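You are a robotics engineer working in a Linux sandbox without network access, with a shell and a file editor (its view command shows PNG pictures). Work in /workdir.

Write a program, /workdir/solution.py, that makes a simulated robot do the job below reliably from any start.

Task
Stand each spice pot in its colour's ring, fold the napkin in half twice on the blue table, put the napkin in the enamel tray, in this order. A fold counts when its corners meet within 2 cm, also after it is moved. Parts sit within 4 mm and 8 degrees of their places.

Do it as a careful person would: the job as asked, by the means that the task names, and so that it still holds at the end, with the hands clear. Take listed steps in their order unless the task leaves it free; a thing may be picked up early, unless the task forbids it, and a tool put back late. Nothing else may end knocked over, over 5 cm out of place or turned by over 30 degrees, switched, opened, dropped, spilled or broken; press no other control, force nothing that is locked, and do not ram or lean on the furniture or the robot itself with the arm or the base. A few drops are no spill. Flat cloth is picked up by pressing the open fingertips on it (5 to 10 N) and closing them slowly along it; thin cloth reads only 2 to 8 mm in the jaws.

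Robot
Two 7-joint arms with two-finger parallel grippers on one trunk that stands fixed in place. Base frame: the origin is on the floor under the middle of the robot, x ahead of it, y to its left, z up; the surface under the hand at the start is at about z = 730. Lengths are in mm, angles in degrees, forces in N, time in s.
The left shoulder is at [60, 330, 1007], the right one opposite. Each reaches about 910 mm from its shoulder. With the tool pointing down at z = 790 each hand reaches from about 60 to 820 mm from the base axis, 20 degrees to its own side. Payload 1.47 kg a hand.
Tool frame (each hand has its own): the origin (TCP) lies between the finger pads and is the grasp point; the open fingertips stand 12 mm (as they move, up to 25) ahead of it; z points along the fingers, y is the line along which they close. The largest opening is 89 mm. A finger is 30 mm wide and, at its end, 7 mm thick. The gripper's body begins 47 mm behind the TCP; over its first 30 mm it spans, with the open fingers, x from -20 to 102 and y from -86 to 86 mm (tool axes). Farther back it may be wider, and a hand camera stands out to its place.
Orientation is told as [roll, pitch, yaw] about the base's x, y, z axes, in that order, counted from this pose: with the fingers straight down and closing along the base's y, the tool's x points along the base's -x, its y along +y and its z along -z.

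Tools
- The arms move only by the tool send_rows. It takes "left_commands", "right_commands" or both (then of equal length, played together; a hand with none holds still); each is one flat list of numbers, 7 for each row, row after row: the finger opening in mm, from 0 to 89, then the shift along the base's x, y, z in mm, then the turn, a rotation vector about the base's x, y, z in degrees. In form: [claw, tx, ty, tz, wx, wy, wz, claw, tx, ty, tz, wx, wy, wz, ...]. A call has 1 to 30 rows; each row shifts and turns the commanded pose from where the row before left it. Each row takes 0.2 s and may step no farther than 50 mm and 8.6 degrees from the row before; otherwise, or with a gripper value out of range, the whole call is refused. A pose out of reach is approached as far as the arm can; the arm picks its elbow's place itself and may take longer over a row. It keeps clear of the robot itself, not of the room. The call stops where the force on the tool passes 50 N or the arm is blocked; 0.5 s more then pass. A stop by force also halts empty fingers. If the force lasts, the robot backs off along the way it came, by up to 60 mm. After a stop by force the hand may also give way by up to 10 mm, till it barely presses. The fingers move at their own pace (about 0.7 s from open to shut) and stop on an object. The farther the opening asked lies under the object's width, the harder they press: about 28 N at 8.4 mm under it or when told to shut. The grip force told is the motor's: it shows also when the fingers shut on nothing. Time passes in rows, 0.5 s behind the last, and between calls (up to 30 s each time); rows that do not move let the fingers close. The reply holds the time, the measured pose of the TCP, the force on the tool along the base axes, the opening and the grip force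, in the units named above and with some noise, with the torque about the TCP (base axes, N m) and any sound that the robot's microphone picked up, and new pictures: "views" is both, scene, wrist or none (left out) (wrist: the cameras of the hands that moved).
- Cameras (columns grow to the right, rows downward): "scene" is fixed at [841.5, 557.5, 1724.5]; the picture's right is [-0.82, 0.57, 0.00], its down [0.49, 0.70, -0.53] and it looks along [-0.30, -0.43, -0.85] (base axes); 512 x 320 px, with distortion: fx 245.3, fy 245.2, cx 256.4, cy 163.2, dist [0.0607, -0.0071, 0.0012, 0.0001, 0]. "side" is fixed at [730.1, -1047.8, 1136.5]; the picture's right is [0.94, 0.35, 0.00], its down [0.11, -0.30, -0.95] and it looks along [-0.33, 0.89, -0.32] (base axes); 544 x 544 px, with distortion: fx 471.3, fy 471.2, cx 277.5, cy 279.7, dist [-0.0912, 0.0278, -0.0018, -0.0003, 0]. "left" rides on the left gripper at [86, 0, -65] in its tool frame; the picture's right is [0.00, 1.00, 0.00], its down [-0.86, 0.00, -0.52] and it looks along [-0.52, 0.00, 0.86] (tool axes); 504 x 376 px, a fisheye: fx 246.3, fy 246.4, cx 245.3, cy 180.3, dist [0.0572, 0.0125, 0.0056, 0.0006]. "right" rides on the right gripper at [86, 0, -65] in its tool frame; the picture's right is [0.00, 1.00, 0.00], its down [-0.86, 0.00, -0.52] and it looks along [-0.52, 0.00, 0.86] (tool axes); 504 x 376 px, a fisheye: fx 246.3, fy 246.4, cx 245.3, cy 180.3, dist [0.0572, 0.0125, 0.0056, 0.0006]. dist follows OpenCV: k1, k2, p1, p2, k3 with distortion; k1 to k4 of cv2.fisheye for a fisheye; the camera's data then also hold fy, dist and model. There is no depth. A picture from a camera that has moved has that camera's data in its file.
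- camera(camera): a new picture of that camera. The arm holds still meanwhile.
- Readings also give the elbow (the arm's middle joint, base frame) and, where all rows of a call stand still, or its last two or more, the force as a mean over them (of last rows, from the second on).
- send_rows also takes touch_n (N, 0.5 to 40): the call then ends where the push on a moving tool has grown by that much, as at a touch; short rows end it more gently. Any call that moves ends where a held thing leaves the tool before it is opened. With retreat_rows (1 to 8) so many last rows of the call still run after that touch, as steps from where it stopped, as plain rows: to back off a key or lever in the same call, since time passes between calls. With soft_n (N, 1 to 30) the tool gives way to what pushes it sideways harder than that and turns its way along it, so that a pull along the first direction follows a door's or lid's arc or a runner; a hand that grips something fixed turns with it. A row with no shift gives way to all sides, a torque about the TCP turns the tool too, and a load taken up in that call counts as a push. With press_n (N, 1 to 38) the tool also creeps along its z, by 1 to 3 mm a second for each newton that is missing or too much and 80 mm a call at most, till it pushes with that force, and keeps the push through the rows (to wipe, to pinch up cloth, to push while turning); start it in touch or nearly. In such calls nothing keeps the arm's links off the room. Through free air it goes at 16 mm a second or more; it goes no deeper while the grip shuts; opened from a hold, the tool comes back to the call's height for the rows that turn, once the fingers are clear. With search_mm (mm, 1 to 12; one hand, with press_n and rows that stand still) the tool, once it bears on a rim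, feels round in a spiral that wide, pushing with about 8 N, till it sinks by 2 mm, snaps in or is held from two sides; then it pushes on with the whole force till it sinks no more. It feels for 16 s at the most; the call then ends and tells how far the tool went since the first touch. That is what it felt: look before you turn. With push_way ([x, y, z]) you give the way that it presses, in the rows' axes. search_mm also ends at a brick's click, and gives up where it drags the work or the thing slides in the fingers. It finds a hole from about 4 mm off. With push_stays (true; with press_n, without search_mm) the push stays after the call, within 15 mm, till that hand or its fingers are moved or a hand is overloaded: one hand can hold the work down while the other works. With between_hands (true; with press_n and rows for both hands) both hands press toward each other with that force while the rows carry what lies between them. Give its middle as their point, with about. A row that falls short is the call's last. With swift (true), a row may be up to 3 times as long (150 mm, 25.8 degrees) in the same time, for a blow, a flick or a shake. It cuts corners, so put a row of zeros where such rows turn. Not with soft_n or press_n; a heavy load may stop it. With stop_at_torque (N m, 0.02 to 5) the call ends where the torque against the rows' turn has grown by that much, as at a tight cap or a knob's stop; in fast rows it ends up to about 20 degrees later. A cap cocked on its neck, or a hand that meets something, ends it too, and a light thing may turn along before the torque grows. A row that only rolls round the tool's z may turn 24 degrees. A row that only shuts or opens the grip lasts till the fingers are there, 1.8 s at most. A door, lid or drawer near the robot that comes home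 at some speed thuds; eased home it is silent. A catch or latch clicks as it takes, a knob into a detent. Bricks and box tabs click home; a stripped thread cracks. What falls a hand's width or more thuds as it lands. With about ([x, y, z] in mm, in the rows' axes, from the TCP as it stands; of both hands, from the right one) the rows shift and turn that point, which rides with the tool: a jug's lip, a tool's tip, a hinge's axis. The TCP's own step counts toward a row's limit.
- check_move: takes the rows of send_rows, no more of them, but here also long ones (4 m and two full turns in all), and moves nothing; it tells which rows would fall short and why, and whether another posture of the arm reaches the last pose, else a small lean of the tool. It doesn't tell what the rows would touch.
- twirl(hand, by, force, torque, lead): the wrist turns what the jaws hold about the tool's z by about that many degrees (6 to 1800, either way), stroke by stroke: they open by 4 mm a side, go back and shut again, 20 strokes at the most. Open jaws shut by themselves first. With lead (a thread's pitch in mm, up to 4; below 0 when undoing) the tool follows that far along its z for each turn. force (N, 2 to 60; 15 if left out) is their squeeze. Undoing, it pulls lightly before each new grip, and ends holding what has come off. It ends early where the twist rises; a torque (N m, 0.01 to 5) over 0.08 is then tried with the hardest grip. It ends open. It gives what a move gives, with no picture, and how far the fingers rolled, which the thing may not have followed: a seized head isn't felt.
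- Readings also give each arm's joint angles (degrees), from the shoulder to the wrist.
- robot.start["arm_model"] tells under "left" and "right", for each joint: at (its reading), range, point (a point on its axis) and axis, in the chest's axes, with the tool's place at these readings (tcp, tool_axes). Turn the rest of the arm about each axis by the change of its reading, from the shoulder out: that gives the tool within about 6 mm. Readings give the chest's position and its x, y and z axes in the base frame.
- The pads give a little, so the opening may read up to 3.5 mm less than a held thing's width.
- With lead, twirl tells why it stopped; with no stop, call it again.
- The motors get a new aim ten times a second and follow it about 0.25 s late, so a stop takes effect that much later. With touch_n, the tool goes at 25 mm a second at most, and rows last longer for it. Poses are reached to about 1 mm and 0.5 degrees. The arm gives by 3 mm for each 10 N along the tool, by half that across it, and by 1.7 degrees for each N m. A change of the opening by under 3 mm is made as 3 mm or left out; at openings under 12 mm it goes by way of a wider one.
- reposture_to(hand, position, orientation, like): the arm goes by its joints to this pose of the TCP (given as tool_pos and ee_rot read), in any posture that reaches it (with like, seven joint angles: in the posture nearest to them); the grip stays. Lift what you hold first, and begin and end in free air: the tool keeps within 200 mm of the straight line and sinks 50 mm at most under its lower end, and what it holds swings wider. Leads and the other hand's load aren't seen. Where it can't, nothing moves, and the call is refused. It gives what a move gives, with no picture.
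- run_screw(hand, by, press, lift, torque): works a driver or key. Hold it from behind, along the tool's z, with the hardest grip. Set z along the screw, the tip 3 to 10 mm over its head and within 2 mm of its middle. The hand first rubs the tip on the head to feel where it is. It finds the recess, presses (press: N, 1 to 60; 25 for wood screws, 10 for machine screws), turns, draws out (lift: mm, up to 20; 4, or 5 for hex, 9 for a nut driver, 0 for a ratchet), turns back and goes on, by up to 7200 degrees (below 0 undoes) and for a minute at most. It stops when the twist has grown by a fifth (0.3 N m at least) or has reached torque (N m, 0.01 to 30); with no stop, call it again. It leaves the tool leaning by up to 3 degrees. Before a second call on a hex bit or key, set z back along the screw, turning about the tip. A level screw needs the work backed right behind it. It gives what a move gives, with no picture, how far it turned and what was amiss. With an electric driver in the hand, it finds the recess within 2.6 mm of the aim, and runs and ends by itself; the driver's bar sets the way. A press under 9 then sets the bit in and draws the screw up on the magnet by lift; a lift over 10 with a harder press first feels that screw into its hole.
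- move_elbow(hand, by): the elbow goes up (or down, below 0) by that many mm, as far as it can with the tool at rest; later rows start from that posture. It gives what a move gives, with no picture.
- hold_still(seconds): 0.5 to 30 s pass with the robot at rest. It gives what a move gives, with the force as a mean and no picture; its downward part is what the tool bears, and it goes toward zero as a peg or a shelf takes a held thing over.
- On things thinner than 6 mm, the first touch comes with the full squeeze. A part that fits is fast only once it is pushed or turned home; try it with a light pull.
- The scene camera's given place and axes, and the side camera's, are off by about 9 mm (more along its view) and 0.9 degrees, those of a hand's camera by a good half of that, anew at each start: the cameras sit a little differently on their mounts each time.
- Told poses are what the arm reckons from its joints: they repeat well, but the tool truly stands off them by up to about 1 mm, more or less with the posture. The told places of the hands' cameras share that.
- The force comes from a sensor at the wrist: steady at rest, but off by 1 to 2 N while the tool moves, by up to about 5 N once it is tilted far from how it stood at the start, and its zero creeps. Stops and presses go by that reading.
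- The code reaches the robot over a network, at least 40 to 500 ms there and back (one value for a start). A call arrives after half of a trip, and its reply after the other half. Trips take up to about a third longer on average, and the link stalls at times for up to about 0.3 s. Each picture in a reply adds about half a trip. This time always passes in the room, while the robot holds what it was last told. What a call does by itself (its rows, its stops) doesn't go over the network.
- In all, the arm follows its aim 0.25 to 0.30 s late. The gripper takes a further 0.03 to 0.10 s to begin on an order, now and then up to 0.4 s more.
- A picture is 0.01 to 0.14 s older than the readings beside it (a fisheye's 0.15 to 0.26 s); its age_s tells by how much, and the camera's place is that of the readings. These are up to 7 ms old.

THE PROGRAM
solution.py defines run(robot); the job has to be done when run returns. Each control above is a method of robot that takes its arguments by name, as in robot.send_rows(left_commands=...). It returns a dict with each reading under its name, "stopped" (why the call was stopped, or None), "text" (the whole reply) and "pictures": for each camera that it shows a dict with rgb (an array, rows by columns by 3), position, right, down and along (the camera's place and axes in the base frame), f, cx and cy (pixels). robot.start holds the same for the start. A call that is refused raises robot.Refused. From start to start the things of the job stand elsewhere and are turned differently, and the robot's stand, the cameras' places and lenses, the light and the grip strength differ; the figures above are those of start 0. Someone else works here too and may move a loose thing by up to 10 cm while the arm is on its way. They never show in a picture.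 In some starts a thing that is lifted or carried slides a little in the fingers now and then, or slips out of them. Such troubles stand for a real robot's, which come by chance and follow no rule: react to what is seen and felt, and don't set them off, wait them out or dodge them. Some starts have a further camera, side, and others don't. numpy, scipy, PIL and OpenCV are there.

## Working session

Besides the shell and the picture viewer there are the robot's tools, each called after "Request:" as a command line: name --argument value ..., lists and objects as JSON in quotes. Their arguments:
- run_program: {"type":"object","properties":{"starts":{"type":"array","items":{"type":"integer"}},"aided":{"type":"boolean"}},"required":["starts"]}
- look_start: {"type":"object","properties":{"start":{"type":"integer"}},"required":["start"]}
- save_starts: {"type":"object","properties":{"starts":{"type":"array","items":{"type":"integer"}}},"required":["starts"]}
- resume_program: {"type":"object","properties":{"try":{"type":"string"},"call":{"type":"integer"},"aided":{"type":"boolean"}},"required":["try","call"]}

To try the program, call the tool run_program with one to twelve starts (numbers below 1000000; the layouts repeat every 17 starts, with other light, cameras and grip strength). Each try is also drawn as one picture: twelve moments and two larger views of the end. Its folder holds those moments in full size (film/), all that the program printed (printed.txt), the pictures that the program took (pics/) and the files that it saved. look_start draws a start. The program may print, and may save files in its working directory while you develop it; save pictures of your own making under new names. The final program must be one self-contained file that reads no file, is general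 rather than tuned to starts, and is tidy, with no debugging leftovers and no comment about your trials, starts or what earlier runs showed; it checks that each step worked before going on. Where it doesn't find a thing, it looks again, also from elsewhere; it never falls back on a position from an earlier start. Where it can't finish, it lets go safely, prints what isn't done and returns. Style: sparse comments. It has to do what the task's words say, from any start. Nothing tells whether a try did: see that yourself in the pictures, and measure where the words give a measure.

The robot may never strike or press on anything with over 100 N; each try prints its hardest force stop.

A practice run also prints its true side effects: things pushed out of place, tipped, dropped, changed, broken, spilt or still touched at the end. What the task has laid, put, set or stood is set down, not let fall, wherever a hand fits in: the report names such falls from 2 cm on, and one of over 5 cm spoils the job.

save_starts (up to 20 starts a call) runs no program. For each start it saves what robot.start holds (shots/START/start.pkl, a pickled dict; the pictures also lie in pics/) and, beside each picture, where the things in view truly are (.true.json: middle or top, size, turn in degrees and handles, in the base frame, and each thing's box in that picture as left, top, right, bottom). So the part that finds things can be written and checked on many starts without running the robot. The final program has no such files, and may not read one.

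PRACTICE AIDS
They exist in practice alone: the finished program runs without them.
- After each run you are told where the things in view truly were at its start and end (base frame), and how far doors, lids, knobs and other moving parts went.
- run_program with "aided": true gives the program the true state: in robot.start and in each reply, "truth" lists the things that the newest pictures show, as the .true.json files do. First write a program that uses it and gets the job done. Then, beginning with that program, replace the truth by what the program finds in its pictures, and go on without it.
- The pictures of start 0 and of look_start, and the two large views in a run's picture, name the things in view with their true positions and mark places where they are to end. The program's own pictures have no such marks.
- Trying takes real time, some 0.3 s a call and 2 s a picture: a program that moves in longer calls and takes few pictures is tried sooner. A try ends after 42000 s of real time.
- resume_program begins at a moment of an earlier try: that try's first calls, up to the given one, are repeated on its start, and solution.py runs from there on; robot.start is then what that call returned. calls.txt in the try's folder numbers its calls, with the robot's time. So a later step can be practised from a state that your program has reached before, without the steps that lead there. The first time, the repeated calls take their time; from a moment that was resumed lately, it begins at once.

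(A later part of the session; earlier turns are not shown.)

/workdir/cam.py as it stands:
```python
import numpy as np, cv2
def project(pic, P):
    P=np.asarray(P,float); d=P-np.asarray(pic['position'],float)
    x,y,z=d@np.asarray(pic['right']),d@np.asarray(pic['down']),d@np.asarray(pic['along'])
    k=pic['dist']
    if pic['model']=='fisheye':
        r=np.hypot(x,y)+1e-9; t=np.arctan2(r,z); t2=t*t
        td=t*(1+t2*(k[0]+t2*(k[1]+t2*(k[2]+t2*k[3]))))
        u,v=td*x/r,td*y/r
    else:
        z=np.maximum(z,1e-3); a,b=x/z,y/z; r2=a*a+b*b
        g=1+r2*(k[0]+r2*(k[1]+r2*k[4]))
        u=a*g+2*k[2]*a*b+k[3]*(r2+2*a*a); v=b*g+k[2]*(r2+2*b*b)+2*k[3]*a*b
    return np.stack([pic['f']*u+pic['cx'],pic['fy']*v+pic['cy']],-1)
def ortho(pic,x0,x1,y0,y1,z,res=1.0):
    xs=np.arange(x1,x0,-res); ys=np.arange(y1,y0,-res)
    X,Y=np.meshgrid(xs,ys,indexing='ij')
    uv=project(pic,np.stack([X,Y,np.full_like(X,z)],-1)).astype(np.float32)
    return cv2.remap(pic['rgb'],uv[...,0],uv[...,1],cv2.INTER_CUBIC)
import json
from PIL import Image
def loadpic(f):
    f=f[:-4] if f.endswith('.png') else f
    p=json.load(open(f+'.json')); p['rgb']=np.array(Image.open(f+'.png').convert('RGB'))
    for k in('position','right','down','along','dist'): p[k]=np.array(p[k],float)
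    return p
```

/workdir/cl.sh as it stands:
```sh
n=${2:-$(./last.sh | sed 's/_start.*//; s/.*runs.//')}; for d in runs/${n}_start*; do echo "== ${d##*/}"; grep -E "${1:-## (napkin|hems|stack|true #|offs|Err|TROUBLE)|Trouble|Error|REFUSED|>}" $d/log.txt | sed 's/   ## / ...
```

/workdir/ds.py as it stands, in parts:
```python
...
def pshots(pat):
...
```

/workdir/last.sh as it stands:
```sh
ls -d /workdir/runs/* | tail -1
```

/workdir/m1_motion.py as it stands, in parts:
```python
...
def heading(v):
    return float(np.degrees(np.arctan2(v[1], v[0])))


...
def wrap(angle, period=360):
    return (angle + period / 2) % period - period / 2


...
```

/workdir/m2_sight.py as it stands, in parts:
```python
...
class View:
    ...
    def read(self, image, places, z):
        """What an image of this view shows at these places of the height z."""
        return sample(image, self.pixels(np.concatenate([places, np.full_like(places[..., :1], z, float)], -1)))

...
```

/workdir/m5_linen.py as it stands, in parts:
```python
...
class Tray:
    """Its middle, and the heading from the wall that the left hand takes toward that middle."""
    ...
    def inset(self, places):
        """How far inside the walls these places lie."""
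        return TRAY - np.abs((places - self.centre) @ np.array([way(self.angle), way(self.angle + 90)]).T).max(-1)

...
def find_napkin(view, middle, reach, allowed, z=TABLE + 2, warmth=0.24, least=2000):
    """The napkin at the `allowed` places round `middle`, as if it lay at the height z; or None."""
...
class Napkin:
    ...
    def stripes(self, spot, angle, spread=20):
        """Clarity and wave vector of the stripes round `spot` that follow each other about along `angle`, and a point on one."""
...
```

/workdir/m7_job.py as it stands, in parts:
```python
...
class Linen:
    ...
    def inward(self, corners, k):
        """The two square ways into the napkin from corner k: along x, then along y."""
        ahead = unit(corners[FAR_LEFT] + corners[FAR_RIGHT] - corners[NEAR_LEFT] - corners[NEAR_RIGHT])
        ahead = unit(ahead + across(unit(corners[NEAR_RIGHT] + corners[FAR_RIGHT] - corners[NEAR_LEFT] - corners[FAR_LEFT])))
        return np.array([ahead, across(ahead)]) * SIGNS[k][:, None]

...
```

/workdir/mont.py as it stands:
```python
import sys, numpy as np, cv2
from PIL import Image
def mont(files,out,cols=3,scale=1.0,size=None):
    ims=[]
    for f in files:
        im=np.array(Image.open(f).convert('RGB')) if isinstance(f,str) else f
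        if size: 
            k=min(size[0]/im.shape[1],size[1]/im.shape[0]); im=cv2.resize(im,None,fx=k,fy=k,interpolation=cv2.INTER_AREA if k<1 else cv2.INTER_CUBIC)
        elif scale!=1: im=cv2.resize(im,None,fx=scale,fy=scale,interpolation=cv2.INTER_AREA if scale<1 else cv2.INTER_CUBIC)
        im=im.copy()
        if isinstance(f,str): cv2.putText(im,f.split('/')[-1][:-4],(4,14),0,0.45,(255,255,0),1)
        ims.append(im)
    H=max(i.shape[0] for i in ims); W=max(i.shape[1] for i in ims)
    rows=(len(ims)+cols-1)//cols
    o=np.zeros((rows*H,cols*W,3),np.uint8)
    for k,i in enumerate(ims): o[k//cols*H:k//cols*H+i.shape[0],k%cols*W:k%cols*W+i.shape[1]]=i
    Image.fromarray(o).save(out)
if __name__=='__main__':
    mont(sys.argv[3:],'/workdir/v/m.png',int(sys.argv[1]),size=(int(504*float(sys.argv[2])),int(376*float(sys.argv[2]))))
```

```bash
cd /workdir && cat m7_job.py m8_run.py; cat cloth_driver.py; cat c2.sh
```

```text
NEAR_LEFT, FAR_LEFT, FAR_RIGHT, NEAR_RIGHT = range(4)
SKEW = 4
SIGNS = np.array([[1, -1], [-1, -1], [-1, 1], [1, 1]])


class Linen:
    """Takes the napkin from the tray, spreads and folds it near the table's edge, and puts it back."""

    def __init__(self, rig, eyes, stand):
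        self.rig, self.eyes, self.cloth, self.stand = rig, eyes, Cloth(rig), stand[:2]
        self.tray = self.home = None
        self.done, self.side = 0, -1

    def look(self, spot, distance=440):
        """A view of this spot; a near one is from straight above."""
        self.rig.rest("right")
        self.rig.rise(["left"])
        if self.rig.claw["left"] != OPEN:
            self.rig.grip(["left"], OPEN)
        slant, tilt = (26, 0) if distance > 380 else (15, 15)
        return self.eyes.look("left", at(spot, TABLE), distance, -self.rig.bearing("left", spot), slant, tilt)

    def survey(self):
        """Finds the table's edges and the tray, and chooses where to work."""
        eyes = self.eyes
        for view in filter(None, (self.look(spot, 400) for spot in [(380, 50), (380, 420), (580, 300)])):
            eyes.chart(view)
        labels, _ = ndi.label(ndi.binary_opening(eyes.bare, iterations=2))
        top = eyes.places[labels == 1 + np.bincount(labels.ravel())[1:].argmax()]
        self.edge, self.left = np.sort(top[:, 0])[60] + 5, np.sort(top[:, 1])[-40] - 5
        clear = STAND + 35 + NAPKIN / 2
        if self.stand[1] + clear > 175:
            self.push_stand(40)
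        middle = max(self.stand[1] + clear, min(35, self.left - 485))
        self.centre = np.array([max(250, self.edge + 25) + NAPKIN / 2, middle])
        self.see_tray(Tray([580, 290], -90))
        print("   ## plan", self.edge, self.left, self.centre)

    def push_stand(self, by):
        """Makes room: eases the spice stand to the right with two fingertips."""
        rig, start = self.rig, self.stand + [0, STAND + 20]
        poses = [tips(start - [0, s], TABLE + z, 90, 50, 8, -90) for s, z in ((0, 130), (0, 30), (0, 4), (by + 9, 4), (by, 4), (by, 130))]
        if rig.swing("left", *poses[0][:2]) and rig.move({"left": poses[1:3]}, touch_n=4):
            rig.move({"left": poses[3:]}, step=8)
            self.stand = self.stand - [0, by]

    def see_tray(self, guess):
        for shift in ([0, 0], [-120, 0], [100, 100], [0, -180]):
            view = self.look(guess.centre + shift, 400)
            if found := view and find_tray(view, guess, 210):
                self.tray = found
                print("   ## tray", found.centre, found.angle)
                return view
        raise Trouble("the tray was not found")

    def take_tray(self):
        """The left hand takes the tray by a wall."""
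        rig = self.rig
        for _ in range(5):
            guess = self.tray
            rig.rise(["left"])
            need(rig.swing("left", *guess.handle(RIM + 150)[:2]), "the hand could not get over the tray")
            self.tray = find_tray(self.eyes.view("left"), guess, 110)
            if self.tray is None:
                self.see_tray(guess)
            elif norm(self.tray.centre - guess.centre) < 25:
                print("   ## tray", self.tray.centre, self.tray.angle)
                if rig.move({"left": [self.tray.handle(RIM + 46, 24)]}) and rig.move({"left": [self.tray.handle(RIM + 14)]}, touch_n=6):
                    rig.grip(["left"], 0)
                    if 1.5 < rig.gap("left") < 9:
                        return
                rig.grip(["left"], 24)
                rig.rise(["left"])
                rig.grip(["left"], OPEN)
        raise Trouble("the fingers did not get round the tray's wall")

    def slide_tray(self, end):
        """Slides the tray to `end`, turning it well clear of the table's edges; gives a view of it there."""
        rig = self.rig
        for _ in range(4):
            self.take_tray()
            self.home, tray = self.home or self.tray, self.tray
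            path = [end]
            if abs(end.angle - tray.angle) > 25:
                x, y = (tray.centre + end.centre) / 2
                path.insert(0, Tray([max(x, self.edge + 180), min(y, self.left - 170)], (tray.angle + end.angle) / 2 - 10))
            rig.move({"left": [pose.handle(RIM + 14.5) for pose in path]}, step=20)
            axes = rig.axes("left")
            angle = tray.angle + wrap(heading(axes[:, 0]) - 90 - tray.angle)
            rig.grip(["left"], 24)
            view = self.see_tray(Tray(rig.place("left")[:2] + TRAY * way(angle), angle))
            if norm(self.tray.centre - end.centre) < 12 and abs(self.tray.angle - end.angle) < 6:
                return view
        raise Trouble("the tray did not follow the hand")

    def on_table(self, places):
        return ((places[..., 0] > self.edge + 6) & (places[..., 1] < self.left - 6) & (self.tray.inset(places) < -3)
                & (np.linalg.norm(places - self.stand, axis=-1) > STAND + 8))

    def see_napkin(self, spot=None, distance=440):
        """The napkin as it lies on the table, or None."""
        spot = self.centre if spot is None else spot
        for _ in range(3):
            view = self.look(spot, distance)
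            napkin = view and find_napkin(view, spot, 300, self.on_table)
            if not napkin or napkin.whole:
                break
            spot = napkin.middle
        if napkin:
            print("   ## napkin", round(napkin.area, 2), napkin.whole, napkin.corners().round().astype(int).tolist())
        return napkin

    def lift_out(self):
        """Brings the tray near, takes the napkin by its near corners and draws it out onto the table."""
        cloth = self.cloth
        view = self.slide_tray(Tray([self.edge + 140, min(max(385, self.centre[1] + 280), 430, self.left - 175)], -180))
        tray = self.tray
        napkin = find_napkin(view, tray.centre, 150, lambda places: tray.inset(places) > -5, TRAY_FLOOR + 2, 0.5)
        need(napkin, "the napkin was not found")
        axes = np.array([way(tray.angle), way(tray.angle - 90)])
        corners = [axes @ (napkin.extreme([1, SIDE[h]] @ axes) - tray.centre) for h in HANDS]
        print("   ## in tray", np.array(corners).round().tolist(), napkin.area)
        spots = [tray.centre + [min(u - 31, 77), SIDE[h] * np.clip(SIDE[h] * v - 14, 66, 92)] @ axes for h, (u, v) in zip(HANDS, corners)]
        cloth.pinch(spots, [-axes[0]] * 2, 42, TRAY_FLOOR + 1, lean=3, force=9)
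        middle, span = cloth.middle(), cloth.span()
        cloth.carry([(middle, TABLE + 85, 90)], span, 45)
        cloth.carry([(middle + [20, -40], TABLE + 250, 90), (middle + [30, -140], TABLE + 330, 90)], span + 50 * (napkin.area > 0.33), 45)
        end = np.array([self.centre[0] + 145, max(min(self.centre[1], tray.centre[1] - TRAY - 175), self.stand[1] + STAND + 192)])
        cloth.drop_edge(end, OUT, cloth.lay(end, OUT, 300))
        self.side = -1

    def best_edge(self, napkin, side):
        """The two corners to lift next, the left first: the napkin's own if they show, and rather those on this `side` along x."""
        choices = []
        for (score, left), (other, right) in permutations(napkin.points(), 2):
            skew, inward = abs(wrap(heading(left - right) - 90)), across(unit(right - left))
            inward *= np.sign(inward @ (napkin.middle - left))
            if skew < 60 and 150 < norm(left - right) < NAPKIN + 12:
                beyond = max(((left - napkin.outline) @ inward).max() - 25, 0)
                choices.append((score + other + 0.5 * (inward[0] * side < 0) - skew / 90 - beyond / 100, left, right, inward))
        need(choices, "no edge of the napkin could be taken")
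        return max(choices, key=lambda choice: choice[0])[1:]

    def lay_again(self, napkin):
        """Lifts the napkin by one edge and lays it out."""
        cloth = self.cloth
        *corners, inward = self.best_edge(napkin, self.side)
        spots, closings = zip(*(napkin.hold(corner, inward) for corner in corners))
        print("   ## edge", np.array(corners).round().tolist(), np.array(spots).round().tolist(), [round(heading(c)) for c in closings])
        cloth.pinch(spots, closings)
        side, angle, middle, span = -np.sign(inward[0]), heading(spots[0] - spots[1]), cloth.middle(), cloth.span() - 10
        end = self.centre + [130 if side > 0 else -117, 0]
        cloth.carry([(middle, TABLE + 50, angle), ((middle + end - [side * 309, 0]) / 2, TABLE + 200, (angle + 90) / 2)], span, 45)
        cloth.smooth_edge(end, side, cloth.lay(end, side * OUT, 294))
        self.side = -side

    def spread(self):
        """Leaves the napkin flat and square to the table, and the tray out of its way."""
        for _ in range(9):
            napkin, clear = self.see_napkin(), self.centre[1] + NAPKIN / 2 + TRAY + 45
            if not napkin:
                self.lift_out()
            elif self.tray.centre[1] < clear - 8:
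                self.slide_tray(Tray([self.edge + 140, clear + 5], -180))
            elif napkin.flat() and np.abs(np.abs(napkin.corners() - self.centre) - NAPKIN / 2).max() < 45:
                return napkin
            else:
                self.lay_again(napkin)
        raise Trouble("the napkin could not be spread out")

    def inward(self, corners, k):
        """The two square ways into the napkin from corner k: along x, then along y."""
        ahead = unit(corners[FAR_LEFT] + corners[FAR_RIGHT] - corners[NEAR_LEFT] - corners[NEAR_RIGHT])
        ahead = unit(ahead + across(unit(corners[NEAR_RIGHT] + corners[FAR_RIGHT] - corners[NEAR_LEFT] - corners[FAR_LEFT])))
        return np.array([ahead, across(ahead)]) * SIGNS[k][:, None]

    def see_hems(self, napkin):
        """Notes for each corner of the flat napkin how far from its two edges the first stripes lie."""
        corners, even, votes = napkin.corners(), NAPKIN % PITCH / 2, 0
        for k, corner in enumerate(corners):
            inward = self.inward(corners, k)
            hems = [d @ (napkin.stripes(corner + 42 * inward.sum(0), heading(d))[2] - corner) for d in inward]
            votes += SIGNS[k] * wrap(np.array(hems) - even, PITCH)
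        print("   ## hems", votes / 4)
        self.hems = even + STRIPE / 2 * SIGNS * np.sign(votes)

    def parting(self, napkin, k, hems):
        return napkin.parting(self.inward(napkin.corners(), k), hems)

    def see_lag(self, inward):
        """While the turned edge is held low: how far short of the corner ahead the left hand's corner would fall."""
        view, tip = self.eyes.view("left"), self.cloth.fingertips("left")
        below = find_napkin(view, tip - 50 * inward[1], 65, lambda p: self.on_table(p) & ((tip - p) @ inward[1] > 10), least=300)
        above = find_napkin(view, tip + 35 * inward[1], 70, lambda p: abs((p - tip) @ inward[1] - 35) < 25, TABLE + 7, least=500)
        if not (below and above):
            return np.zeros(2)
        corner = below.extreme(-inward.sum(0))
        short = inward @ (tip - corner) - [MARGIN - 2, DEEP - 4]
        clarity, _, stripe = above.stripes(tip + [8, 30] @ inward, heading(inward[1]), 10)
        short[1] += wrap(inward[1] @ (stripe - corner) - self.hems[NEAR_LEFT, 1] - short[1], PITCH)
        print("   ## lag", corner, inward @ (tip - corner), short, round(clarity, 2))
        return short

    def slack(self, napkin):
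        """How far each corner of the flat napkin must be drawn for it to lie square and without puckers."""
        corners = napkin.corners()
        left = unit(-SIGNS[:, 1] @ corners)
        axes = np.array([-across(left), left])
        places, shifts = corners @ left + SKEW / 2 * SIGNS[:, 0], np.zeros((4, 2))
        shifts[:, 1] = (places.max() + places.min()) / 2 - SIGNS[:, 1] * (NAPKIN / 2 + 1) - places
        for side in ([NEAR_LEFT, FAR_LEFT], [NEAR_RIGHT, FAR_RIGHT]):
            middle = corners[side].mean(0) + 14 * SIGNS[side[0], 1] * left
            off = wrap(axes[0] @ (napkin.stripes(middle, heading(axes[0]))[2] - middle) + NAPKIN / 2 - self.hems[side[0], 0], PITCH)
            shifts[side, 0] = -SIGNS[side, 0] * np.clip(NAPKIN / 2 - 3 - np.abs((corners[side] - middle) @ axes[0] - off), 0, 20)
        return shifts @ axes

    def square_up(self, napkin):
        self.see_hems(napkin)
        for leeway in (7, 10):
            for ends in ([NEAR_LEFT, NEAR_RIGHT], [FAR_LEFT, FAR_RIGHT]):
                corners, shifts = napkin.corners(), self.slack(napkin)[ends]
                print("   ## shifts", shifts.round().astype(int).tolist())
                if np.abs(shifts).max() > leeway:
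                    self.cloth.stretch(corners[ends], self.inward(corners, ends[0])[0], shifts)
                    napkin = self.see_napkin()
                    need(napkin and napkin.flat(), "the napkin does not lie flat")
        return napkin

    def fold_once(self):
        corners = self.square_up(self.spread()).corners()
        self.cloth.double([corners[:2].mean(0), corners[2:].mean(0)], self.centre - [140, 0], -OUT)
        self.side = 1

    def see_half(self):
        napkin = self.see_napkin(self.centre - [55, 0], 360)
        if napkin:
            print("   ## half", napkin.sides())
        self.insist(napkin and np.abs(napkin.sides() - [168, 340] * 2).max() < 20
                    and max(self.parting(napkin, k, self.hems[k]) for k in (FAR_LEFT, FAR_RIGHT)) < 16,
                    "the first fold's corners do not meet")
        return napkin

    def insist(self, good, what):
        """Unless all is good, the folding begins anew."""
        self.done *= bool(good)
        need(good, what)

    def quartered(self, napkin, k, leeway):
        """Whether the napkin is folded twice with its corners together at the outline's corner k."""
        print("   ## quarter", napkin.sides())
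        return (130 < napkin.sides().min() and napkin.sides().max() < 190
                and self.parting(napkin, k, self.hems[NEAR_LEFT, ::1 if k == FAR_RIGHT else -1]) < leeway)

    def fold_again(self):
        cloth, napkin = self.cloth, self.see_half()
        corners = napkin.corners()
        back, left = inward = self.inward(corners, FAR_RIGHT)
        span = cloth.raise_edge(corners[FAR_LEFT] + np.outer([0, 166], back))
        landing, path = corners[FAR_RIGHT] + [MARGIN + 5 + span / 2, FLAP] @ inward, []
        for _ in range(4):
            arc = cloth.arc(landing, heading(-back))
            cloth.carry(path + arc, span)
            short = self.see_lag(inward)
            if np.abs(short).max() < 4:
                break
            landing, path = landing - np.clip(0.85 * short, -25, 25) @ inward, arc[3::-1]
        cloth.sweep_edge(-left, span)
        napkin = self.see_napkin(landing + 30 * left, 260)
        self.insist(napkin and self.quartered(napkin, FAR_RIGHT, 18), "the second fold's corners do not meet")
        self.tip = napkin.corners()[NEAR_LEFT]

    def see_tip(self):
        """Notes where the folded napkin's closed corner is; gives the way it points."""
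        view = self.look(self.tip, 400)
        napkin = view and find_napkin(view, self.tip, 270, lambda p: self.on_table(p) | (self.tray.inset(p) > -4), TABLE + 4, 0.5)
        need(napkin, "the napkin was not found")
        corners = napkin.corners()
        k = np.linalg.norm(corners - self.tip, axis=1).argmin()
        self.tip = corners[k]
        return heading(corners[k] - corners[k - 2])

    def put_in(self):
        if self.tray.inset(self.tip) < 65 and (self.tip - self.tray.centre) @ way(COURSE) < 0:
            self.slide_tray(Tray(self.tip + 275 * way(COURSE), COURSE - 225))
        out = self.see_tip()
        try:
            self.cloth.drag_in(self.tip, out, self.tray)
        finally:
            if self.rig.place("left")[2] < RIM + 50:
                self.tip = self.cloth.fingertips("left") + 15 * way(COURSE)

    def set_down(self):
        """Leaves the hands empty and clear; a napkin that still hangs from one is laid on the table first."""
        rig = self.rig
        holders = [h for h in HANDS if self.cloth.holds([h]) and rig.place(h)[2] > TABLE + 130][:1]
        for hand in sorted(HANDS, key=lambda h: h in holders):
            if hand in holders:
                rig.rest(HANDS[hand == "left"])
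                self.cloth.lay_alone(hand, self.centre)
            elif self.cloth.holds([hand]):
                rig.go(hand, at(rig.place(hand), min(rig.place(hand)[2], TABLE + 40)), touch_n=3)
            rig.grip([hand], max(rig.claw[hand], 35))
            rig.rise([hand])

    def check(self):
        self.see_tray(self.tray)
        view = self.look(self.tray.centre, 260)
        napkin = view and find_napkin(view, self.tray.centre, 200, lambda places: self.tray.inset(places) > -60, TRAY_FLOOR + 4, 0.5)
        self.insist(napkin and self.tray.inset(napkin.outline).min() > -5, "the napkin does not lie within the tray")
        self.insist(self.quartered(napkin, NEAR_RIGHT, 22), "the napkin's corners have drifted apart in the tray")

    def fold_and_put_away(self):
        self.survey()
        steps, troubles = [self.fold_once, self.fold_again, self.put_in, self.check], []
        while self.done < len(steps):
            try:
                steps[self.done]()
                self.done += 1
            except Trouble as trouble:
                print("   ## TROUBLE", trouble)
                self.set_down()
                troubles.append(trouble)
                need(len(troubles) < 14, f"the napkin is not folded in the tray: {trouble}")

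    def return_tray(self):
        if self.home:
            self.slide_tray(self.home)
def run(robot):
    rig, undone = Rig(robot), []
    eyes = Eyes(rig)
    spices = Spices(rig, eyes)

    def attempt(step):
        try:
            step()
            return True
        except (Trouble, robot.Refused) as trouble:
            undone.append(str(trouble))
            return False

    if attempt(spices.calibrate):
        standing = attempt(spices.stand_pots)
        linen = Linen(rig, eyes, spices.stand)
        attempt(linen.fold_and_put_away)
        attempt(linen.return_tray)
        if standing:
            attempt(spices.check)
    else:
        undone.append("neither the pots nor the napkin were touched")
    for hand in HANDS:
        rig.rest(hand)
    print("Not done: " + "; ".join(undone) if undone else "Done.")
import sys,os,traceback; sys.path.insert(0,'/workdir')
import spy
from spy import *
def watch(S,force):
    P=[(0,3),(1,3),(2,3)]
    def after(name,pairs):
        f=getattr(Linen,name)
        def g(*a,**k):
            try: return f(*a,**k)
            finally: S.offs(pairs,name) if pairs else S.nap()
        setattr(Linen,name,g)
    after('see_napkin',None); after('spread',[(1,0),(2,3)]); after('square_up',[(1,0),(2,3)]); after('see_half',[(1,0),(2,3)]); after('quartered',P); after('return_tray',P)
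    q=Linen.quartered
    def qq(s,n,k,l):
        r=q(s,n,k,l)
        if k in force: force.remove(k); return False
        return r
    Linen.quartered=qq
def run(robot):
    S=Spy(robot); n=int(os.getcwd().split('start')[-1]); watch(S,{5:[FAR_RIGHT],6:[NEAR_RIGHT]}.get(n//100,[]))
    if n<1000: Spices.stand_pots=Spices.check=lambda s:None
    try: spy.run(S)
    except Exception: print('   ## Error',traceback.format_exc())
./cl.sh "## (offs (sq|see|quart|ret)|lag|parting|edge|Err|TROUBLE)|Error|REFUSED|one[.:]" $1 | sed 's/array//g; s/offs //; s/^lag \[[^]]*\] /lag/; s/^edge.*/edge/; s/\.[0-9]\([] ]\)/\1/g; s/\[ /[/g; s/parting /p/' | awk '/^==/{print ""} {printf "%s; ",$0}'
```

```bash
cd /workdir && cat spy.py; cat cl.sh; cat pl.sh; grep -n "def see_lag" -A32 m7_v4.bak; cat t21.py; nproc; free -g; ls runs | tail -15
```

```text
import sys,time,glob,json,numpy as np
src=''.join(open(f).read()+'\n\n' for f in sorted(glob.glob('/workdir/m[0-9]_*.py')))
exec(compile(src,'lib','exec'))
np.set_printoptions(precision=1,suppress=True,linewidth=200)
class Spy:
    def __init__(s,robot,path='log.txt'):
        s.r=robot; s.start=robot.start; s.Refused=robot.Refused; s.T={}; s.take(robot.start); sys.stdout=open(path,'w',buffering=1); s.n=0; s.t0=time.time(); s.k=0; s.watch=False; s.joints=False
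    def take(s,r):
        for t in r.get('truth',[]): s.T[t['name']]=t
    def __getattr__(s,name):
        f=getattr(s.r,name)
        def call(**kw):
            t=time.time(); s.n+=1
            if s.watch and name=='send_rows': kw['views']='scene'
            try: r=f(**kw)
            except s.Refused as e: print(s.n,name,'REFUSED',str(e)[:200]); raise
            s.take(r)
            if r.get('pictures') and s.T and kw.get('views')!='scene':
                s.k+=1; import pickle; pickle.dump({'pics':r['pictures'],'truth':dict(s.T),'n':s.n},open(f'shot{s.k:03d}.pkl','wb'))
            if 'left_tool_pos' in r:
                hs=[h for h in('left','right') if h+'_commands' in kw or kw.get('hand')==h]
                o=' '.join(f'{k}={v}' for k,v in kw.items() if k in('press_n','touch_n','search_mm'))
                print(s.n,name[:4],o,f"{time.time()-t:.0f}s t{r['t']:.0f}",(r['stopped'] or '')[:60],*[f"|{h[0]} {np.round(r[h+'_tool_pos']).astype(int)} y{r[h+'_ee_rot'][2]:.0f} F{np.round(r[h+'_contact_force']).astype(int)} gap{r[h+'_finger_gap']} g{r[h+'_gripper_force']:.0f}"+(f" T{np.round(np.array(r[h+'_wrist_torque'])*1000).astype(int)}" if 'press_n' in kw else '')+(f" q{np.round(r[h+'_joint angles']).astype(int)} e{r[h+'_elbow'][1]:.0f}" if name!='send_rows' or s.joints else '') for h in hs])
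                for l in r['text'].split('\n'):
                    if not l.startswith(('stopped in','t:','left_','right_','chest','left joints','right joints')): print('     >',l[:200])
                if s.watch and name=='send_rows': print('      W',np.array(s.T['napkin']['own_corners']).astype(int).tolist())
            else: print(s.n,name,kw)
            return r
        return call
    def nap(s,tag=''):
        t=s.T['napkin']; C=np.array(t['own_corners']); D=np.linalg.norm(C[:,None]-C,axis=2)
        print('   NAP',tag,f'#{s.n}',C.astype(int).tolist(),t['lies_open'],t['top_z'],'d',[int(D[a,b]) for a,b in((0,1),(1,2),(2,3),(3,0),(0,2),(1,3))]); return C
    def offs(s,pairs,tag=''):
        C=np.array(s.T['napkin']['own_corners']); print('   ## offs',tag,f'#{s.n}',[(C[a]-C[b]).round().astype(int).tolist() for a,b in pairs],'max',round(np.linalg.norm(C[:,None]-C,axis=2).max()))
def variant(vs):
    k=int(open('/workdir/q.txt').read()); open('/workdir/q.txt','w').write(str(k+1)); v=vs[k%len(vs)]; print('   ## variant',v); return v
def shot(g,c,z=1060):
    g.rest('right'); g.rise(['left']); g.grip(['left'],88); a=0 if c[0]<480 else 130
    if not g.swing('left',at(np.array(c)+way(a)*150,z),facing(a)): print('   ## look failed')
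    return g.robot.camera(camera='left')['pictures']['left']
def ttray(S):
    t=S.T['linen tray']; return Tray(t['top'][:2],t['yaw']-360*(t['yaw']>90))
n=${2:-$(./last.sh | sed 's/_start.*//; s/.*runs.//')}; for d in runs/${n}_start*; do echo "== ${d##*/}"; grep -E "${1:-## (napkin|hems|stack|true #|offs|Err|TROUBLE)|Trouble|Error|REFUSED|>}" $d/log.txt | sed 's/   ## //; s/np.float64//g; s/, /,/g; s/  */ /g' | cut -c1-150; done
n=${1:-$(./last.sh | sed 's/_start.*//')}; for d in ${n}_start*; do echo "== ${d##*/}"; grep -E "##|Error|heard|REFUSED" $d/log.txt | grep -vE "stand \[| cal " | sed 's/   ## //' | sed -E 's/np.float[0-9]+//g; s/([0-9]\.[0-9][0-9])[0-9]+/\1/g; s/between/b/; s/depth/d/; s/seated/s/; s/ +/ /g; s/pot [a-z]+ ([0-9.]+) \[[^]]*\] ([0-9.]+) [-0-9.]+ [0-9]+/p \1 \2/' | tr '\n' ' ' | sed -E "s/--- [a-z]+ p [0-9.]+ [0-9.]+ b [0-9.]+ [0-9.]+ d -?[0-4]\.[0-9]+ s [0-9.]+ [0-5]\.[0-9] /ok /g" | cut -c1-${2:-2500}; echo; done
184:    def see_lag(self, hand, inward):
185-        """While the turned edge is held low: how far short of the corner ahead this hand's end would fall; or None."""
186-        view, tip = self.eyes.view(hand), self.cloth.fingertips(hand)
187-        below = find_napkin(view, tip - 55 * inward[1], 70, lambda p: self.on_table(p) & ((tip - p) @ inward[1] > 10), least=300)
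188-        above = find_napkin(view, tip + [-30, 110] @ inward, 110, lambda p: self.on_table(p) & ((p - tip) @ inward[1] > 10), TABLE + 7)
189-        if not (below and above):
190-            return None
191-        corner = below.extreme(-inward.sum(0))
192-        stripes = [above.stripes(tip + [8, 25] @ inward, heading(d), 10)[2] for d in inward]
193-        by_crease = [inward[0] @ (tip - corner) - 8, 2 * ((above.outline - corner) @ inward[1]).max() - NAPKIN - 17]
194-        short = by_crease + wrap(((stripes - corner) * inward).sum(1) - self.hems[NEAR_LEFT] - by_crease, PITCH)
195-        print("   ## lag", hand, inward @ (tip - corner), short, round(by_crease[1]))
196-        return short
197-
198-    def square_up(self, napkin):
199-        """Stretches the near and far edges to their full length, one straight behind the other."""
200-        for ends, sign in (([NEAR_LEFT, NEAR_RIGHT], 1), ([FAR_LEFT, FAR_RIGHT], -1)):
201-            corners = napkin.corners()
202-            ahead, along = self.inward(corners, NEAR_RIGHT)
203-            places = corners @ along
204-            shifts = (places.max() + places.min()) / 2 + np.array([1, -1]) * (NAPKIN / 2 + 1) - places[ends]
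205-            print("   ## shifts", shifts)
206-            if np.abs(shifts).max() > 8:
207-                self.cloth.stretch(corners[ends], sign * ahead, np.outer(shifts, along))
208-                napkin = self.see_napkin()
209-                need(napkin and napkin.flat(), "the napkin does not lie flat")
210-        return napkin
211-
212-    def fold_once(self):
213-        napkin = self.square_up(self.spread())
214-        corners, even = napkin.corners(), NAPKIN % PITCH / 2
215-        hems = np.array([self.shortfall(napkin, k, (0, 0), (even, even)) for k in range(4)])
216-        self.hems = even + SIGNS * (SIGNS * (hems - even)).mean(0)
from ds import *
import sys
for r in sorted(glob.glob(sys.argv[1])):
    t=open(r+'/log.txt').read(); ns={int(m[2]):(m[1],m[3]) for m in re.finditer(r'## lag ([^\n]*)\n +## ltrue #(\d+) ([^\n]*)',t)}
    if not ns: continue
    for name,n,h,mk,gap,tcp,T in pshots(r):
        if n not in ns: continue
        v=mk(); x=v.told@np.array([0,-0.857,-0.515]); a=heading(x); inward=np.array([-way(a),way(a+90)]); tip=tcp[:2]
        tr=Tray(T['linen tray']['top'][:2],T['linen tray']['yaw'])
        b=find_napkin(v,tip-55*inward[1],70,lambda p:((tip-p)@inward[1]>10),least=300)
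        c=find_napkin(v,tip+[30,100]@inward,110,lambda p:((p-tip)@inward[1]>10)&((p-tip)@inward[0]<70)&(tr.inset(p)<-3),TABLE+7,least=500)
        if not(b and c): print(name,n,bool(b),bool(c)); continue
        corner=b.extreme(-inward.sum(0)); Lb=((c.outline-corner)@inward[1]).max()
        print(name,n,ns[n][0],'Lb',round(Lb),'est',round(2*Lb-340),c.whole,ns[n][1][:36])
2
               total        used        free      shared  buff/cache   available
Mem:               3           0           3           0           0           3
Swap:              0           0           0
113_start37
113_start38
113_start39
113_start40
113_start41
113_start42
113_start43
113_start44
113_start45
114_start522
114_start523
114_start524
114_start613
114_start627
114_start628
```

```bash
cd /workdir && ./c2.sh 113 | cut -c1-900; cat pk.py; cat om.py; cat sp.py; cat ds.py
```

```text
== 113_start34; edge; square_up #125 [[334,-9,0],[329,-2,7]] max 478; see_half #146 [[5,-16,-2],[3,-6,6]] max 347; lag[10 33] [0 -6] 0.33; lag[8 40] [-1 -1] 0.31; quartered #170 [[-2,-14,1],[-5,-15,0],[2,-7,2]] max 16; quartered #198 [[-4,-4,2],[-12,1,1],[-6,0,1]] max 12; 
== 113_start35; edge; square_up #111 [[317,-8,0],[325,-4,13]] max 462; see_half #132 [[-36,1,5],[-2,7,11]] max 337; lag[17 40] [7 6] 0.19; quartered #156 [[-16,-28,0],[-60,96,1],[-2,3,7]] max 132; quartered #184 [[-11,10,3],[80,81,1],[4,4,7]] max 115; 
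== 113_start36; edge; edge; square_up #147 [[336,-14,0],[328,-12,7]] max 477; see_half #168 [[3,-5,1],[3,-1,8]] max 341; lag[19 30] [9 -23] 0.31; lag[6 56. ] [-3 10] 0.29; lag[7. 44] [-3. -7] 0.28; lag[8 52. ] [-1 -3] 0.28; quartered #196 [[-3,5,14],[-3,-2,11],[2,-2,4]] max 15; quartered #224 [[5,-1,4],[-5,3,6],[-3,-2,4]] max 11; 
== 113_start37; edge; edge; square_up #147 [[332,-3,1],[340,-6,3]] max 479; see_half #168 [[9,-11,-1],[2,-10,2]] max 348; lag[11 42] [1 -7] 0.29; lag[4 59] [-5 2] 0.27; lag[7 56] [-2 5. ] 0.29; lag[7 53] [-2 1] 0.29; quartered #196 [[-6,-9,4],[-2,-16,3],[-1,-13,2]] max 16; quartered #224 [[-5,5,4],[-13,2,3],[-11,2,2]] max 13; 
== 113_start38; edge; edge; edge; square_up #175 [[335,-6,0],[334,1,10]] max 480; see_half #196 [[7,-20,0],[3,-10,5]] max 350; lag[7 43] [-2 2] 0.32; quartered #218 [[11,4,11],[4,-12,2],[2,-10,1]] max 20; quartered #246 [[4,-11,9],[-9,-3,4],[-10,-2,3]] max 18; 
== 113_start39; edge; square_up #113 [[332,-12,0],[326,-3,0]] max 473; see_half #134 [[4,-10,0],[5,6,0]] max 341; quartered #156 [[1,-2,2],[-6,-12,0],[4,3,0]] max 18; quartered #184 [[1,3,3],[-6,10,0],[4,0,1]] max 14; 
== 113_start40; edge; square_up #111 [[339,-12,0],[338,2,0]] max 479; see_half #132 [[2,-12,1],[5,-2,0]] max 343; lag[19 37] [9 -6] 0.3; lag[11 42] [1 1] 0.36; quartered #156 [[8,2,4],[4,-2,1],[3,-4,0]] max 9; quartered #184 [[4,-4,3],[-2,1,1],[-5,-1,0]] max 10; 
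== 113_start41; TROUBLE the fingers did not get round the tray's wall; edge; square_up #147 [[332,-9,0],[332,-3,12]] max 477; see_half #168 [[0,-15,1],[3,-7,12]] max 346; lag[7. 35.] [-3. 7] 0.24; 187 reposture_to REFUSED it found no way there; nothing moved; quartered #193 [[18,-8,2],[11,-8,1],[4,-11,1]] max 20; quartered #221 [[-4,-11,0],[-9,-2,1],[-11,0,1]] max 13; 
== 113_start42; 27 reposture_to REFUSED it found no way there; nothing moved; edge; square_up #110 [[331,-11,0],[331,-3,10]] max 477; see_half #131 [[5,-17,-1],[2,-3,12]] max 345; lag[3 42. ] [-6 -0] 0.34; lag[7 41] [-2 1] 0.29; quartered #155 [[-1,-7,5],[-4,-12,4],[2,-8,4]] max 13; quartered #183 [[-5,1,6],[-13,4,5],[-8,0,5]] max 14; 
== 113_start43; edge; square_up #130 [[316,2,-1],[328,3,0]] max 464; see_half #151 [[-20,13,3],[8,9,1]] max 343; TROUBLE the first fold's corners do not meet; edge; edge; edge; square_up #237 [[328,-11,1],[331,-9,-3]] max 471; see_half #258 [[7,-10,2],[3,-7,1]] max 344; lag[5 41] [-4 -7] 0.33; lag[12 48] [2 -0] 0.24; 277 reposture_to REFUSED it found no way there; nothing moved; quartered #283 [[5,-3,6],[-1,-10,10],[2,-8,1]] max 14; quartered #311 [[3,-7,5],[-7,1,10],[-6,-1,1]] max 14; 
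== 113_start44; edge; edge; edge; square_up #169 [[336,-7,1],[328,-2,7]] max 476; see_half #190 [[-1,-20,4],[-3,-5,10]] max 346; lag[13 31. ] [3 -7] 0.26; lag[8 42] [-1 2] 0.22; quartered #214 [[6,5,10],[-7,-3,3],[-3,-8,3]] max 17; quartered #242 [[10,-3,8],[-1,7,4],[-5,3,5]] max 16; 
== 113_start45; edge; edge; square_up #125 [[326,-8,0],[335,-9,0]] max 475; see_half #146 [[13,-14,-1],[5,-8,2]] max 345; lag[12 41] [2 -9] 0.3; lag[7 51] [-2 4] 0.29; lag[10 46] [0 3] 0.3; quartered #172 [[8,-5,2],[10,-3,1],[2,-10,1]] max 11; quartered #200 [[-1,-6,3],[-5,-4,1],[-13,2,0]] max 15; 
# pk.py cols run:n[,n] ...
import os,sys,glob,pickle,cv2
from mont import mont
ims=[]
for a in sys.argv[2:]:
    r,ns=a.split(':'); ns=[int(n) for n in ns.split(',')]
    for f in sorted(glob.glob(f'runs/{r}/shot*.pkl')):
        s=pickle.load(open(f,'rb'))
        if s['n'] in ns:
            for h,p in s['pics'].items():
                im=(p['rgb'] if os.environ.get('F') else p['rgb'][20:350,70:420]).copy(); cv2.putText(im,f"{r} #{s['n']}",(5,15),0,0.5,(255,255,0),1); ims.append(im)
mont(ims,'v/w.png',int(sys.argv[1]))
# om.py half px cols run:n[,n] ...
import sys,glob,pickle,cv2,numpy as np
from mont import mont
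from cam import ortho
half=float(sys.argv[1]); px=int(sys.argv[2]); cols=int(sys.argv[3]); ims=[]
for a in sys.argv[4:]:
    r,ns=a.split(':'); ns=[int(n) for n in ns.split(',')]
    for f in sorted(glob.glob(f'runs/{r}/shot*.pkl')):
        d=pickle.load(open(f,'rb')); T=d['truth']
        if d['n'] not in ns: continue
        for h,p in d['pics'].items():
            if h not in('left','right'): continue
            C=np.array(T['napkin']['own_corners']); c=np.array(T['napkin']['centre'])
            im=ortho(p,c[0]-half,c[0]+half,c[1]-half,c[1]+half,732,2*half/px).copy()
            for i,q in enumerate(C):
                u=(int((c[1]+half-q[1])*px/2/half),int((c[0]+half-q[0])*px/2/half)); cv2.circle(im,u,2,(0,255,0),-1); cv2.putText(im,str(i),(u[0]+3,u[1]),0,0.4,(0,255,0),1)
            cv2.putText(im,f"{r} #{d['n']}",(5,15),0,0.5,(255,255,0),1); ims.append(im)
mont(ims,'v/m.png',cols)
# sp.py run from count : views before each lay_again with the chosen edge
import sys,re,glob,pickle,cv2,numpy as np
from mont import mont
from cam import ortho
ims=[]
for a in sys.argv[1:]:
    r,n0,cnt=a.split(':'); t=open(f'runs/{r}/log.txt').read()
    E={int(m[1]):(eval(m[2]),eval(m[3])) for m in re.finditer(r'NAP  #(\d+)[^\n]*\n +## edge (\[\[.*?\]\]) (\[\[.*?\]\])',t) if int(m[1])>=int(n0)}
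    E=dict(list(E.items())[:int(cnt)]); c=np.array(re.search(r'## plan \S+ \S+ \[(.*)\]',t)[1].split(),float); half,px=240,200
    for f in sorted(glob.glob(f'runs/{r}/shot*.pkl')):
        d=pickle.load(open(f,'rb'))
        if d['n'] not in E: continue
        im=ortho(d['pics']['left'],c[0]-half,c[0]+half,c[1]-half,c[1]+half,732,2*half/px).copy()
        U=lambda q:(int((c[1]+half-q[1])*px/2/half),int((c[0]+half-q[0])*px/2/half))
        for i,q in enumerate(d['truth']['napkin']['own_corners']): cv2.putText(im,str(i),(U(q)[0]-3,U(q)[1]+4),0,0.4,(0,255,0),1)
        for q in E[d['n']][1]: cv2.circle(im,U(q),3,(0,0,255),-1)
        cv2.putText(im,f"{r[-3:]} #{d['n']}",(2,10),0,0.35,(255,255,0),1); ims.append(im)
mont(ims,'v/m.png',7)
from spy import *
import pickle
from mont import mont
def shots(pat='runs/076*'):
    for r in sorted(glob.glob(pat)):
        out=[]
        for f in sorted(glob.glob(r+'/shot*.pkl')):
            d=pickle.load(open(f,'rb'))
            for h,p in d['pics'].items():
                if h in HANDS: out.append((h,p,d['truth']))
        yield r.split('/')[-1],out
POTN=['salt','pepper','chilli','turmeric','coriander','cumin','ginger','cloves']
import re
def mounts(name):
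    L=[np.array(m.split(),float) for m in re.findall(r'## cal \d+ \[([^\]]*)\]',open(f'runs/{name}/log.txt').read())]
    return {'right':L[-2],'left':L[-1]}
def pshots(pat):
    for r in sorted(glob.glob(pat)):
        name=r.split('/')[-1]; M=mounts(name); log=open(r+'/log.txt').read().split('\n'); gaps={}; tcp={}; cur={'left':88.,'right':88.}; P={}
        for l in log:
            m=re.match(r'(\d+) ',l)
            if not m: continue
            for h,p,gp in re.findall(r'\|([lr]) \[([^\]]*)\].*?gap([\d.]+)',l): h={'l':'left','r':'right'}[h]; cur[h]=float(gp); P[h]=np.array(p.split(),float)
            gaps[int(m[1])]=dict(cur); tcp[int(m[1])]=dict(P)
        for f in sorted(glob.glob(r+'/shot*.pkl')):
            d=pickle.load(open(f,'rb'))
            for h,p in d['pics'].items():
                if h in HANDS: yield name,d['n'],h,(lambda p=p,h=h,n=d['n'],M=M,gaps=gaps:View(p,M[h],gaps[n][h])),gaps[d['n']][h],tcp[d['n']].get(h),d['truth']
CN=dict(zip(POTN,['white','black','red','yellow','green','blue','orange','purple']))
```

```bash
cd /workdir && cat > t26.py <<'E'
from ds import *
import sys
for r in sorted(glob.glob(sys.argv[1])):
    t=open(r+'/log.txt').read()
    ns={}
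    for m in re.finditer(r'\n(\d+) came[^\n]*\n(?: +>[^\n]*\n)* +## lag \[([^\]]*)\] \[([^\]]*)\] \[([^\]]*)\]',t): ns[int(m[1])]=[np.array(m[k].split(),float) for k in (2,3,4)]
    if not ns: continue
    for name,n,h,mk,gap,tcp,T in pshots(r):
        if n not in ns: continue
        v=mk(); x=v.told@np.array([0,-0.857,-0.515]); a=heading(x); inward=np.array([-way(a),way(a+90)]); tip=tcp[:2]
        tr=Tray(T['linen tray']['top'][:2],T['linen tray']['yaw'])
        corner,off,short=ns[n]
        c=find_napkin(v,tip+[30,100]@inward,110,lambda p:((p-tip)@inward[1]>10)&((p-tip)@inward[0]<70)&(tr.inset(p)<-3),TABLE+7,least=500)
        if not c: print(name,n,'none'); continue
        Lb=((c.outline-corner)@inward[1]).max()
        cl,_,s=c.stripes(tip+[8,30]@inward,heading(inward[1]),10)
        print(name,n,'tip',round(off[1]-45),'crease',round(2*Lb-353),'stripe',round(short[1]),'re',round(wrap(inward[1]@(s-corner)-15-short[1],40)),round(cl,2))
E
timeout 550 python3 t26.py 'runs/11[34]*'
```

```text
113_start34 156 tip -11 crease 9 stripe -7 re 0 0.33
113_start34 158 tip -4 crease 8 stripe -1 re 0 0.3
113_start35 142 tip -4 crease -16 stripe 7 re 0 0.2
113_start36 178 tip -14 crease -23 stripe -23 re 0 0.28
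113_start36 180 tip 11 crease 2 stripe 11 re -2 0.26
113_start36 182 tip 0 crease -12 stripe -8 re 0 0.28
113_start36 184 tip 7 crease -5 stripe -4 re 1 0.27
113_start37 178 tip -3 crease 11 stripe -8 re 1 0.28
113_start37 180 tip 14 crease 14 stripe 3 re 1 0.27
113_start37 182 tip 11 crease 17 stripe 5 re 1 0.28
113_start37 184 tip 8 crease 12 stripe 1 re 1 0.28
113_start38 206 tip -2 crease 22 stripe 2 re 0 0.31
113_start40 142 tip -8 crease 11 stripe -6 re 1 0.3
113_start40 144 tip -2 crease 10 stripe 1 re 0 0.33
113_start41 178 tip -10 crease 16 stripe 8 re 1 0.23
113_start42 141 tip -3 crease 24 stripe -1 re 1 0.31
113_start42 143 tip -4 crease 20 stripe 1 re 0 0.28
113_start43 268 tip -3 crease 0 stripe -7 re 0 0.32
113_start43 270 tip 4 crease -3 stripe -1 re -1 0.23
113_start44 200 tip -14 crease -5 stripe -7 re 0 0.27
113_start44 202 tip -2 crease 3 stripe 3 re 1 0.23
113_start45 156 tip -4 crease 15 stripe -10 re 1 0.3
113_start45 158 tip 6 crease 27 stripe 5 re 0 0.28
113_start45 160 tip 1 crease 25 stripe 3 re 0 0.29
114_start522 156 tip -2 crease -3 stripe 22 re 0 0.26
114_start522 401 tip 3 crease 30 stripe 9 re -10 0.32
114_start522 403 tip -6 crease 19 stripe 2 re -10 0.32
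114_start523 156 tip -7 crease 2 stripe -3 re 0 0.31
114_start523 342 tip -3 crease 19 stripe 13 re -10 0.31
114_start524 156 tip 3 crease 23 stripe 3 re 0 0.31
114_start524 415 tip 5 crease 38 stripe 15 re -10 0.34
114_start524 417 tip 7 crease 42 stripe 23 re -9 0.33
114_start524 735 tip 0 crease 9 stripe -8 re 0 0.28
114_start524 737 tip 10 crease 20 stripe 2 re 0 0.24
114_start613 325 tip -6 crease 3 stripe -10 re 0 0.26
114_start613 327 tip 0 crease 13 stripe -7 re 0 0.27
114_start613 329 tip 5 crease 20 stripe -4 re 0 0.27
114_start613 540 tip 6 crease 25 stripe 6 re -9 0.31
114_start613 542 tip 12 crease 35 stripe 10 re -9 0.26
114_start613 544 tip 5 crease 29 stripe 2 re -11 0.23
114_start627 166 tip -15 crease 16 stripe -1 re -1 0.35
114_start627 959 tip -7 crease -3 stripe -21 re -11 0.17
114_start627 961 tip 13 crease 6 stripe 31 re -9 0.2
114_start627 1406 tip 0 crease 11 stripe 23 re -10 0.13
114_start627 1579 tip 6 crease 65 stripe 30 re -10 0.32
114_start627 1810 tip -2 crease 14 stripe 21 re -10 0.37
114_start628 142 tip -8 crease 7 stripe -3 re 0 0.29
114_start628 303 tip -6 crease 3 stripe -9 re -9 0.25
114_start628 305 tip 1 crease 15 stripe -2 re -9 0.29
114_start628 941 tip -3 crease 11 stripe -2 re -10 0.32
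```

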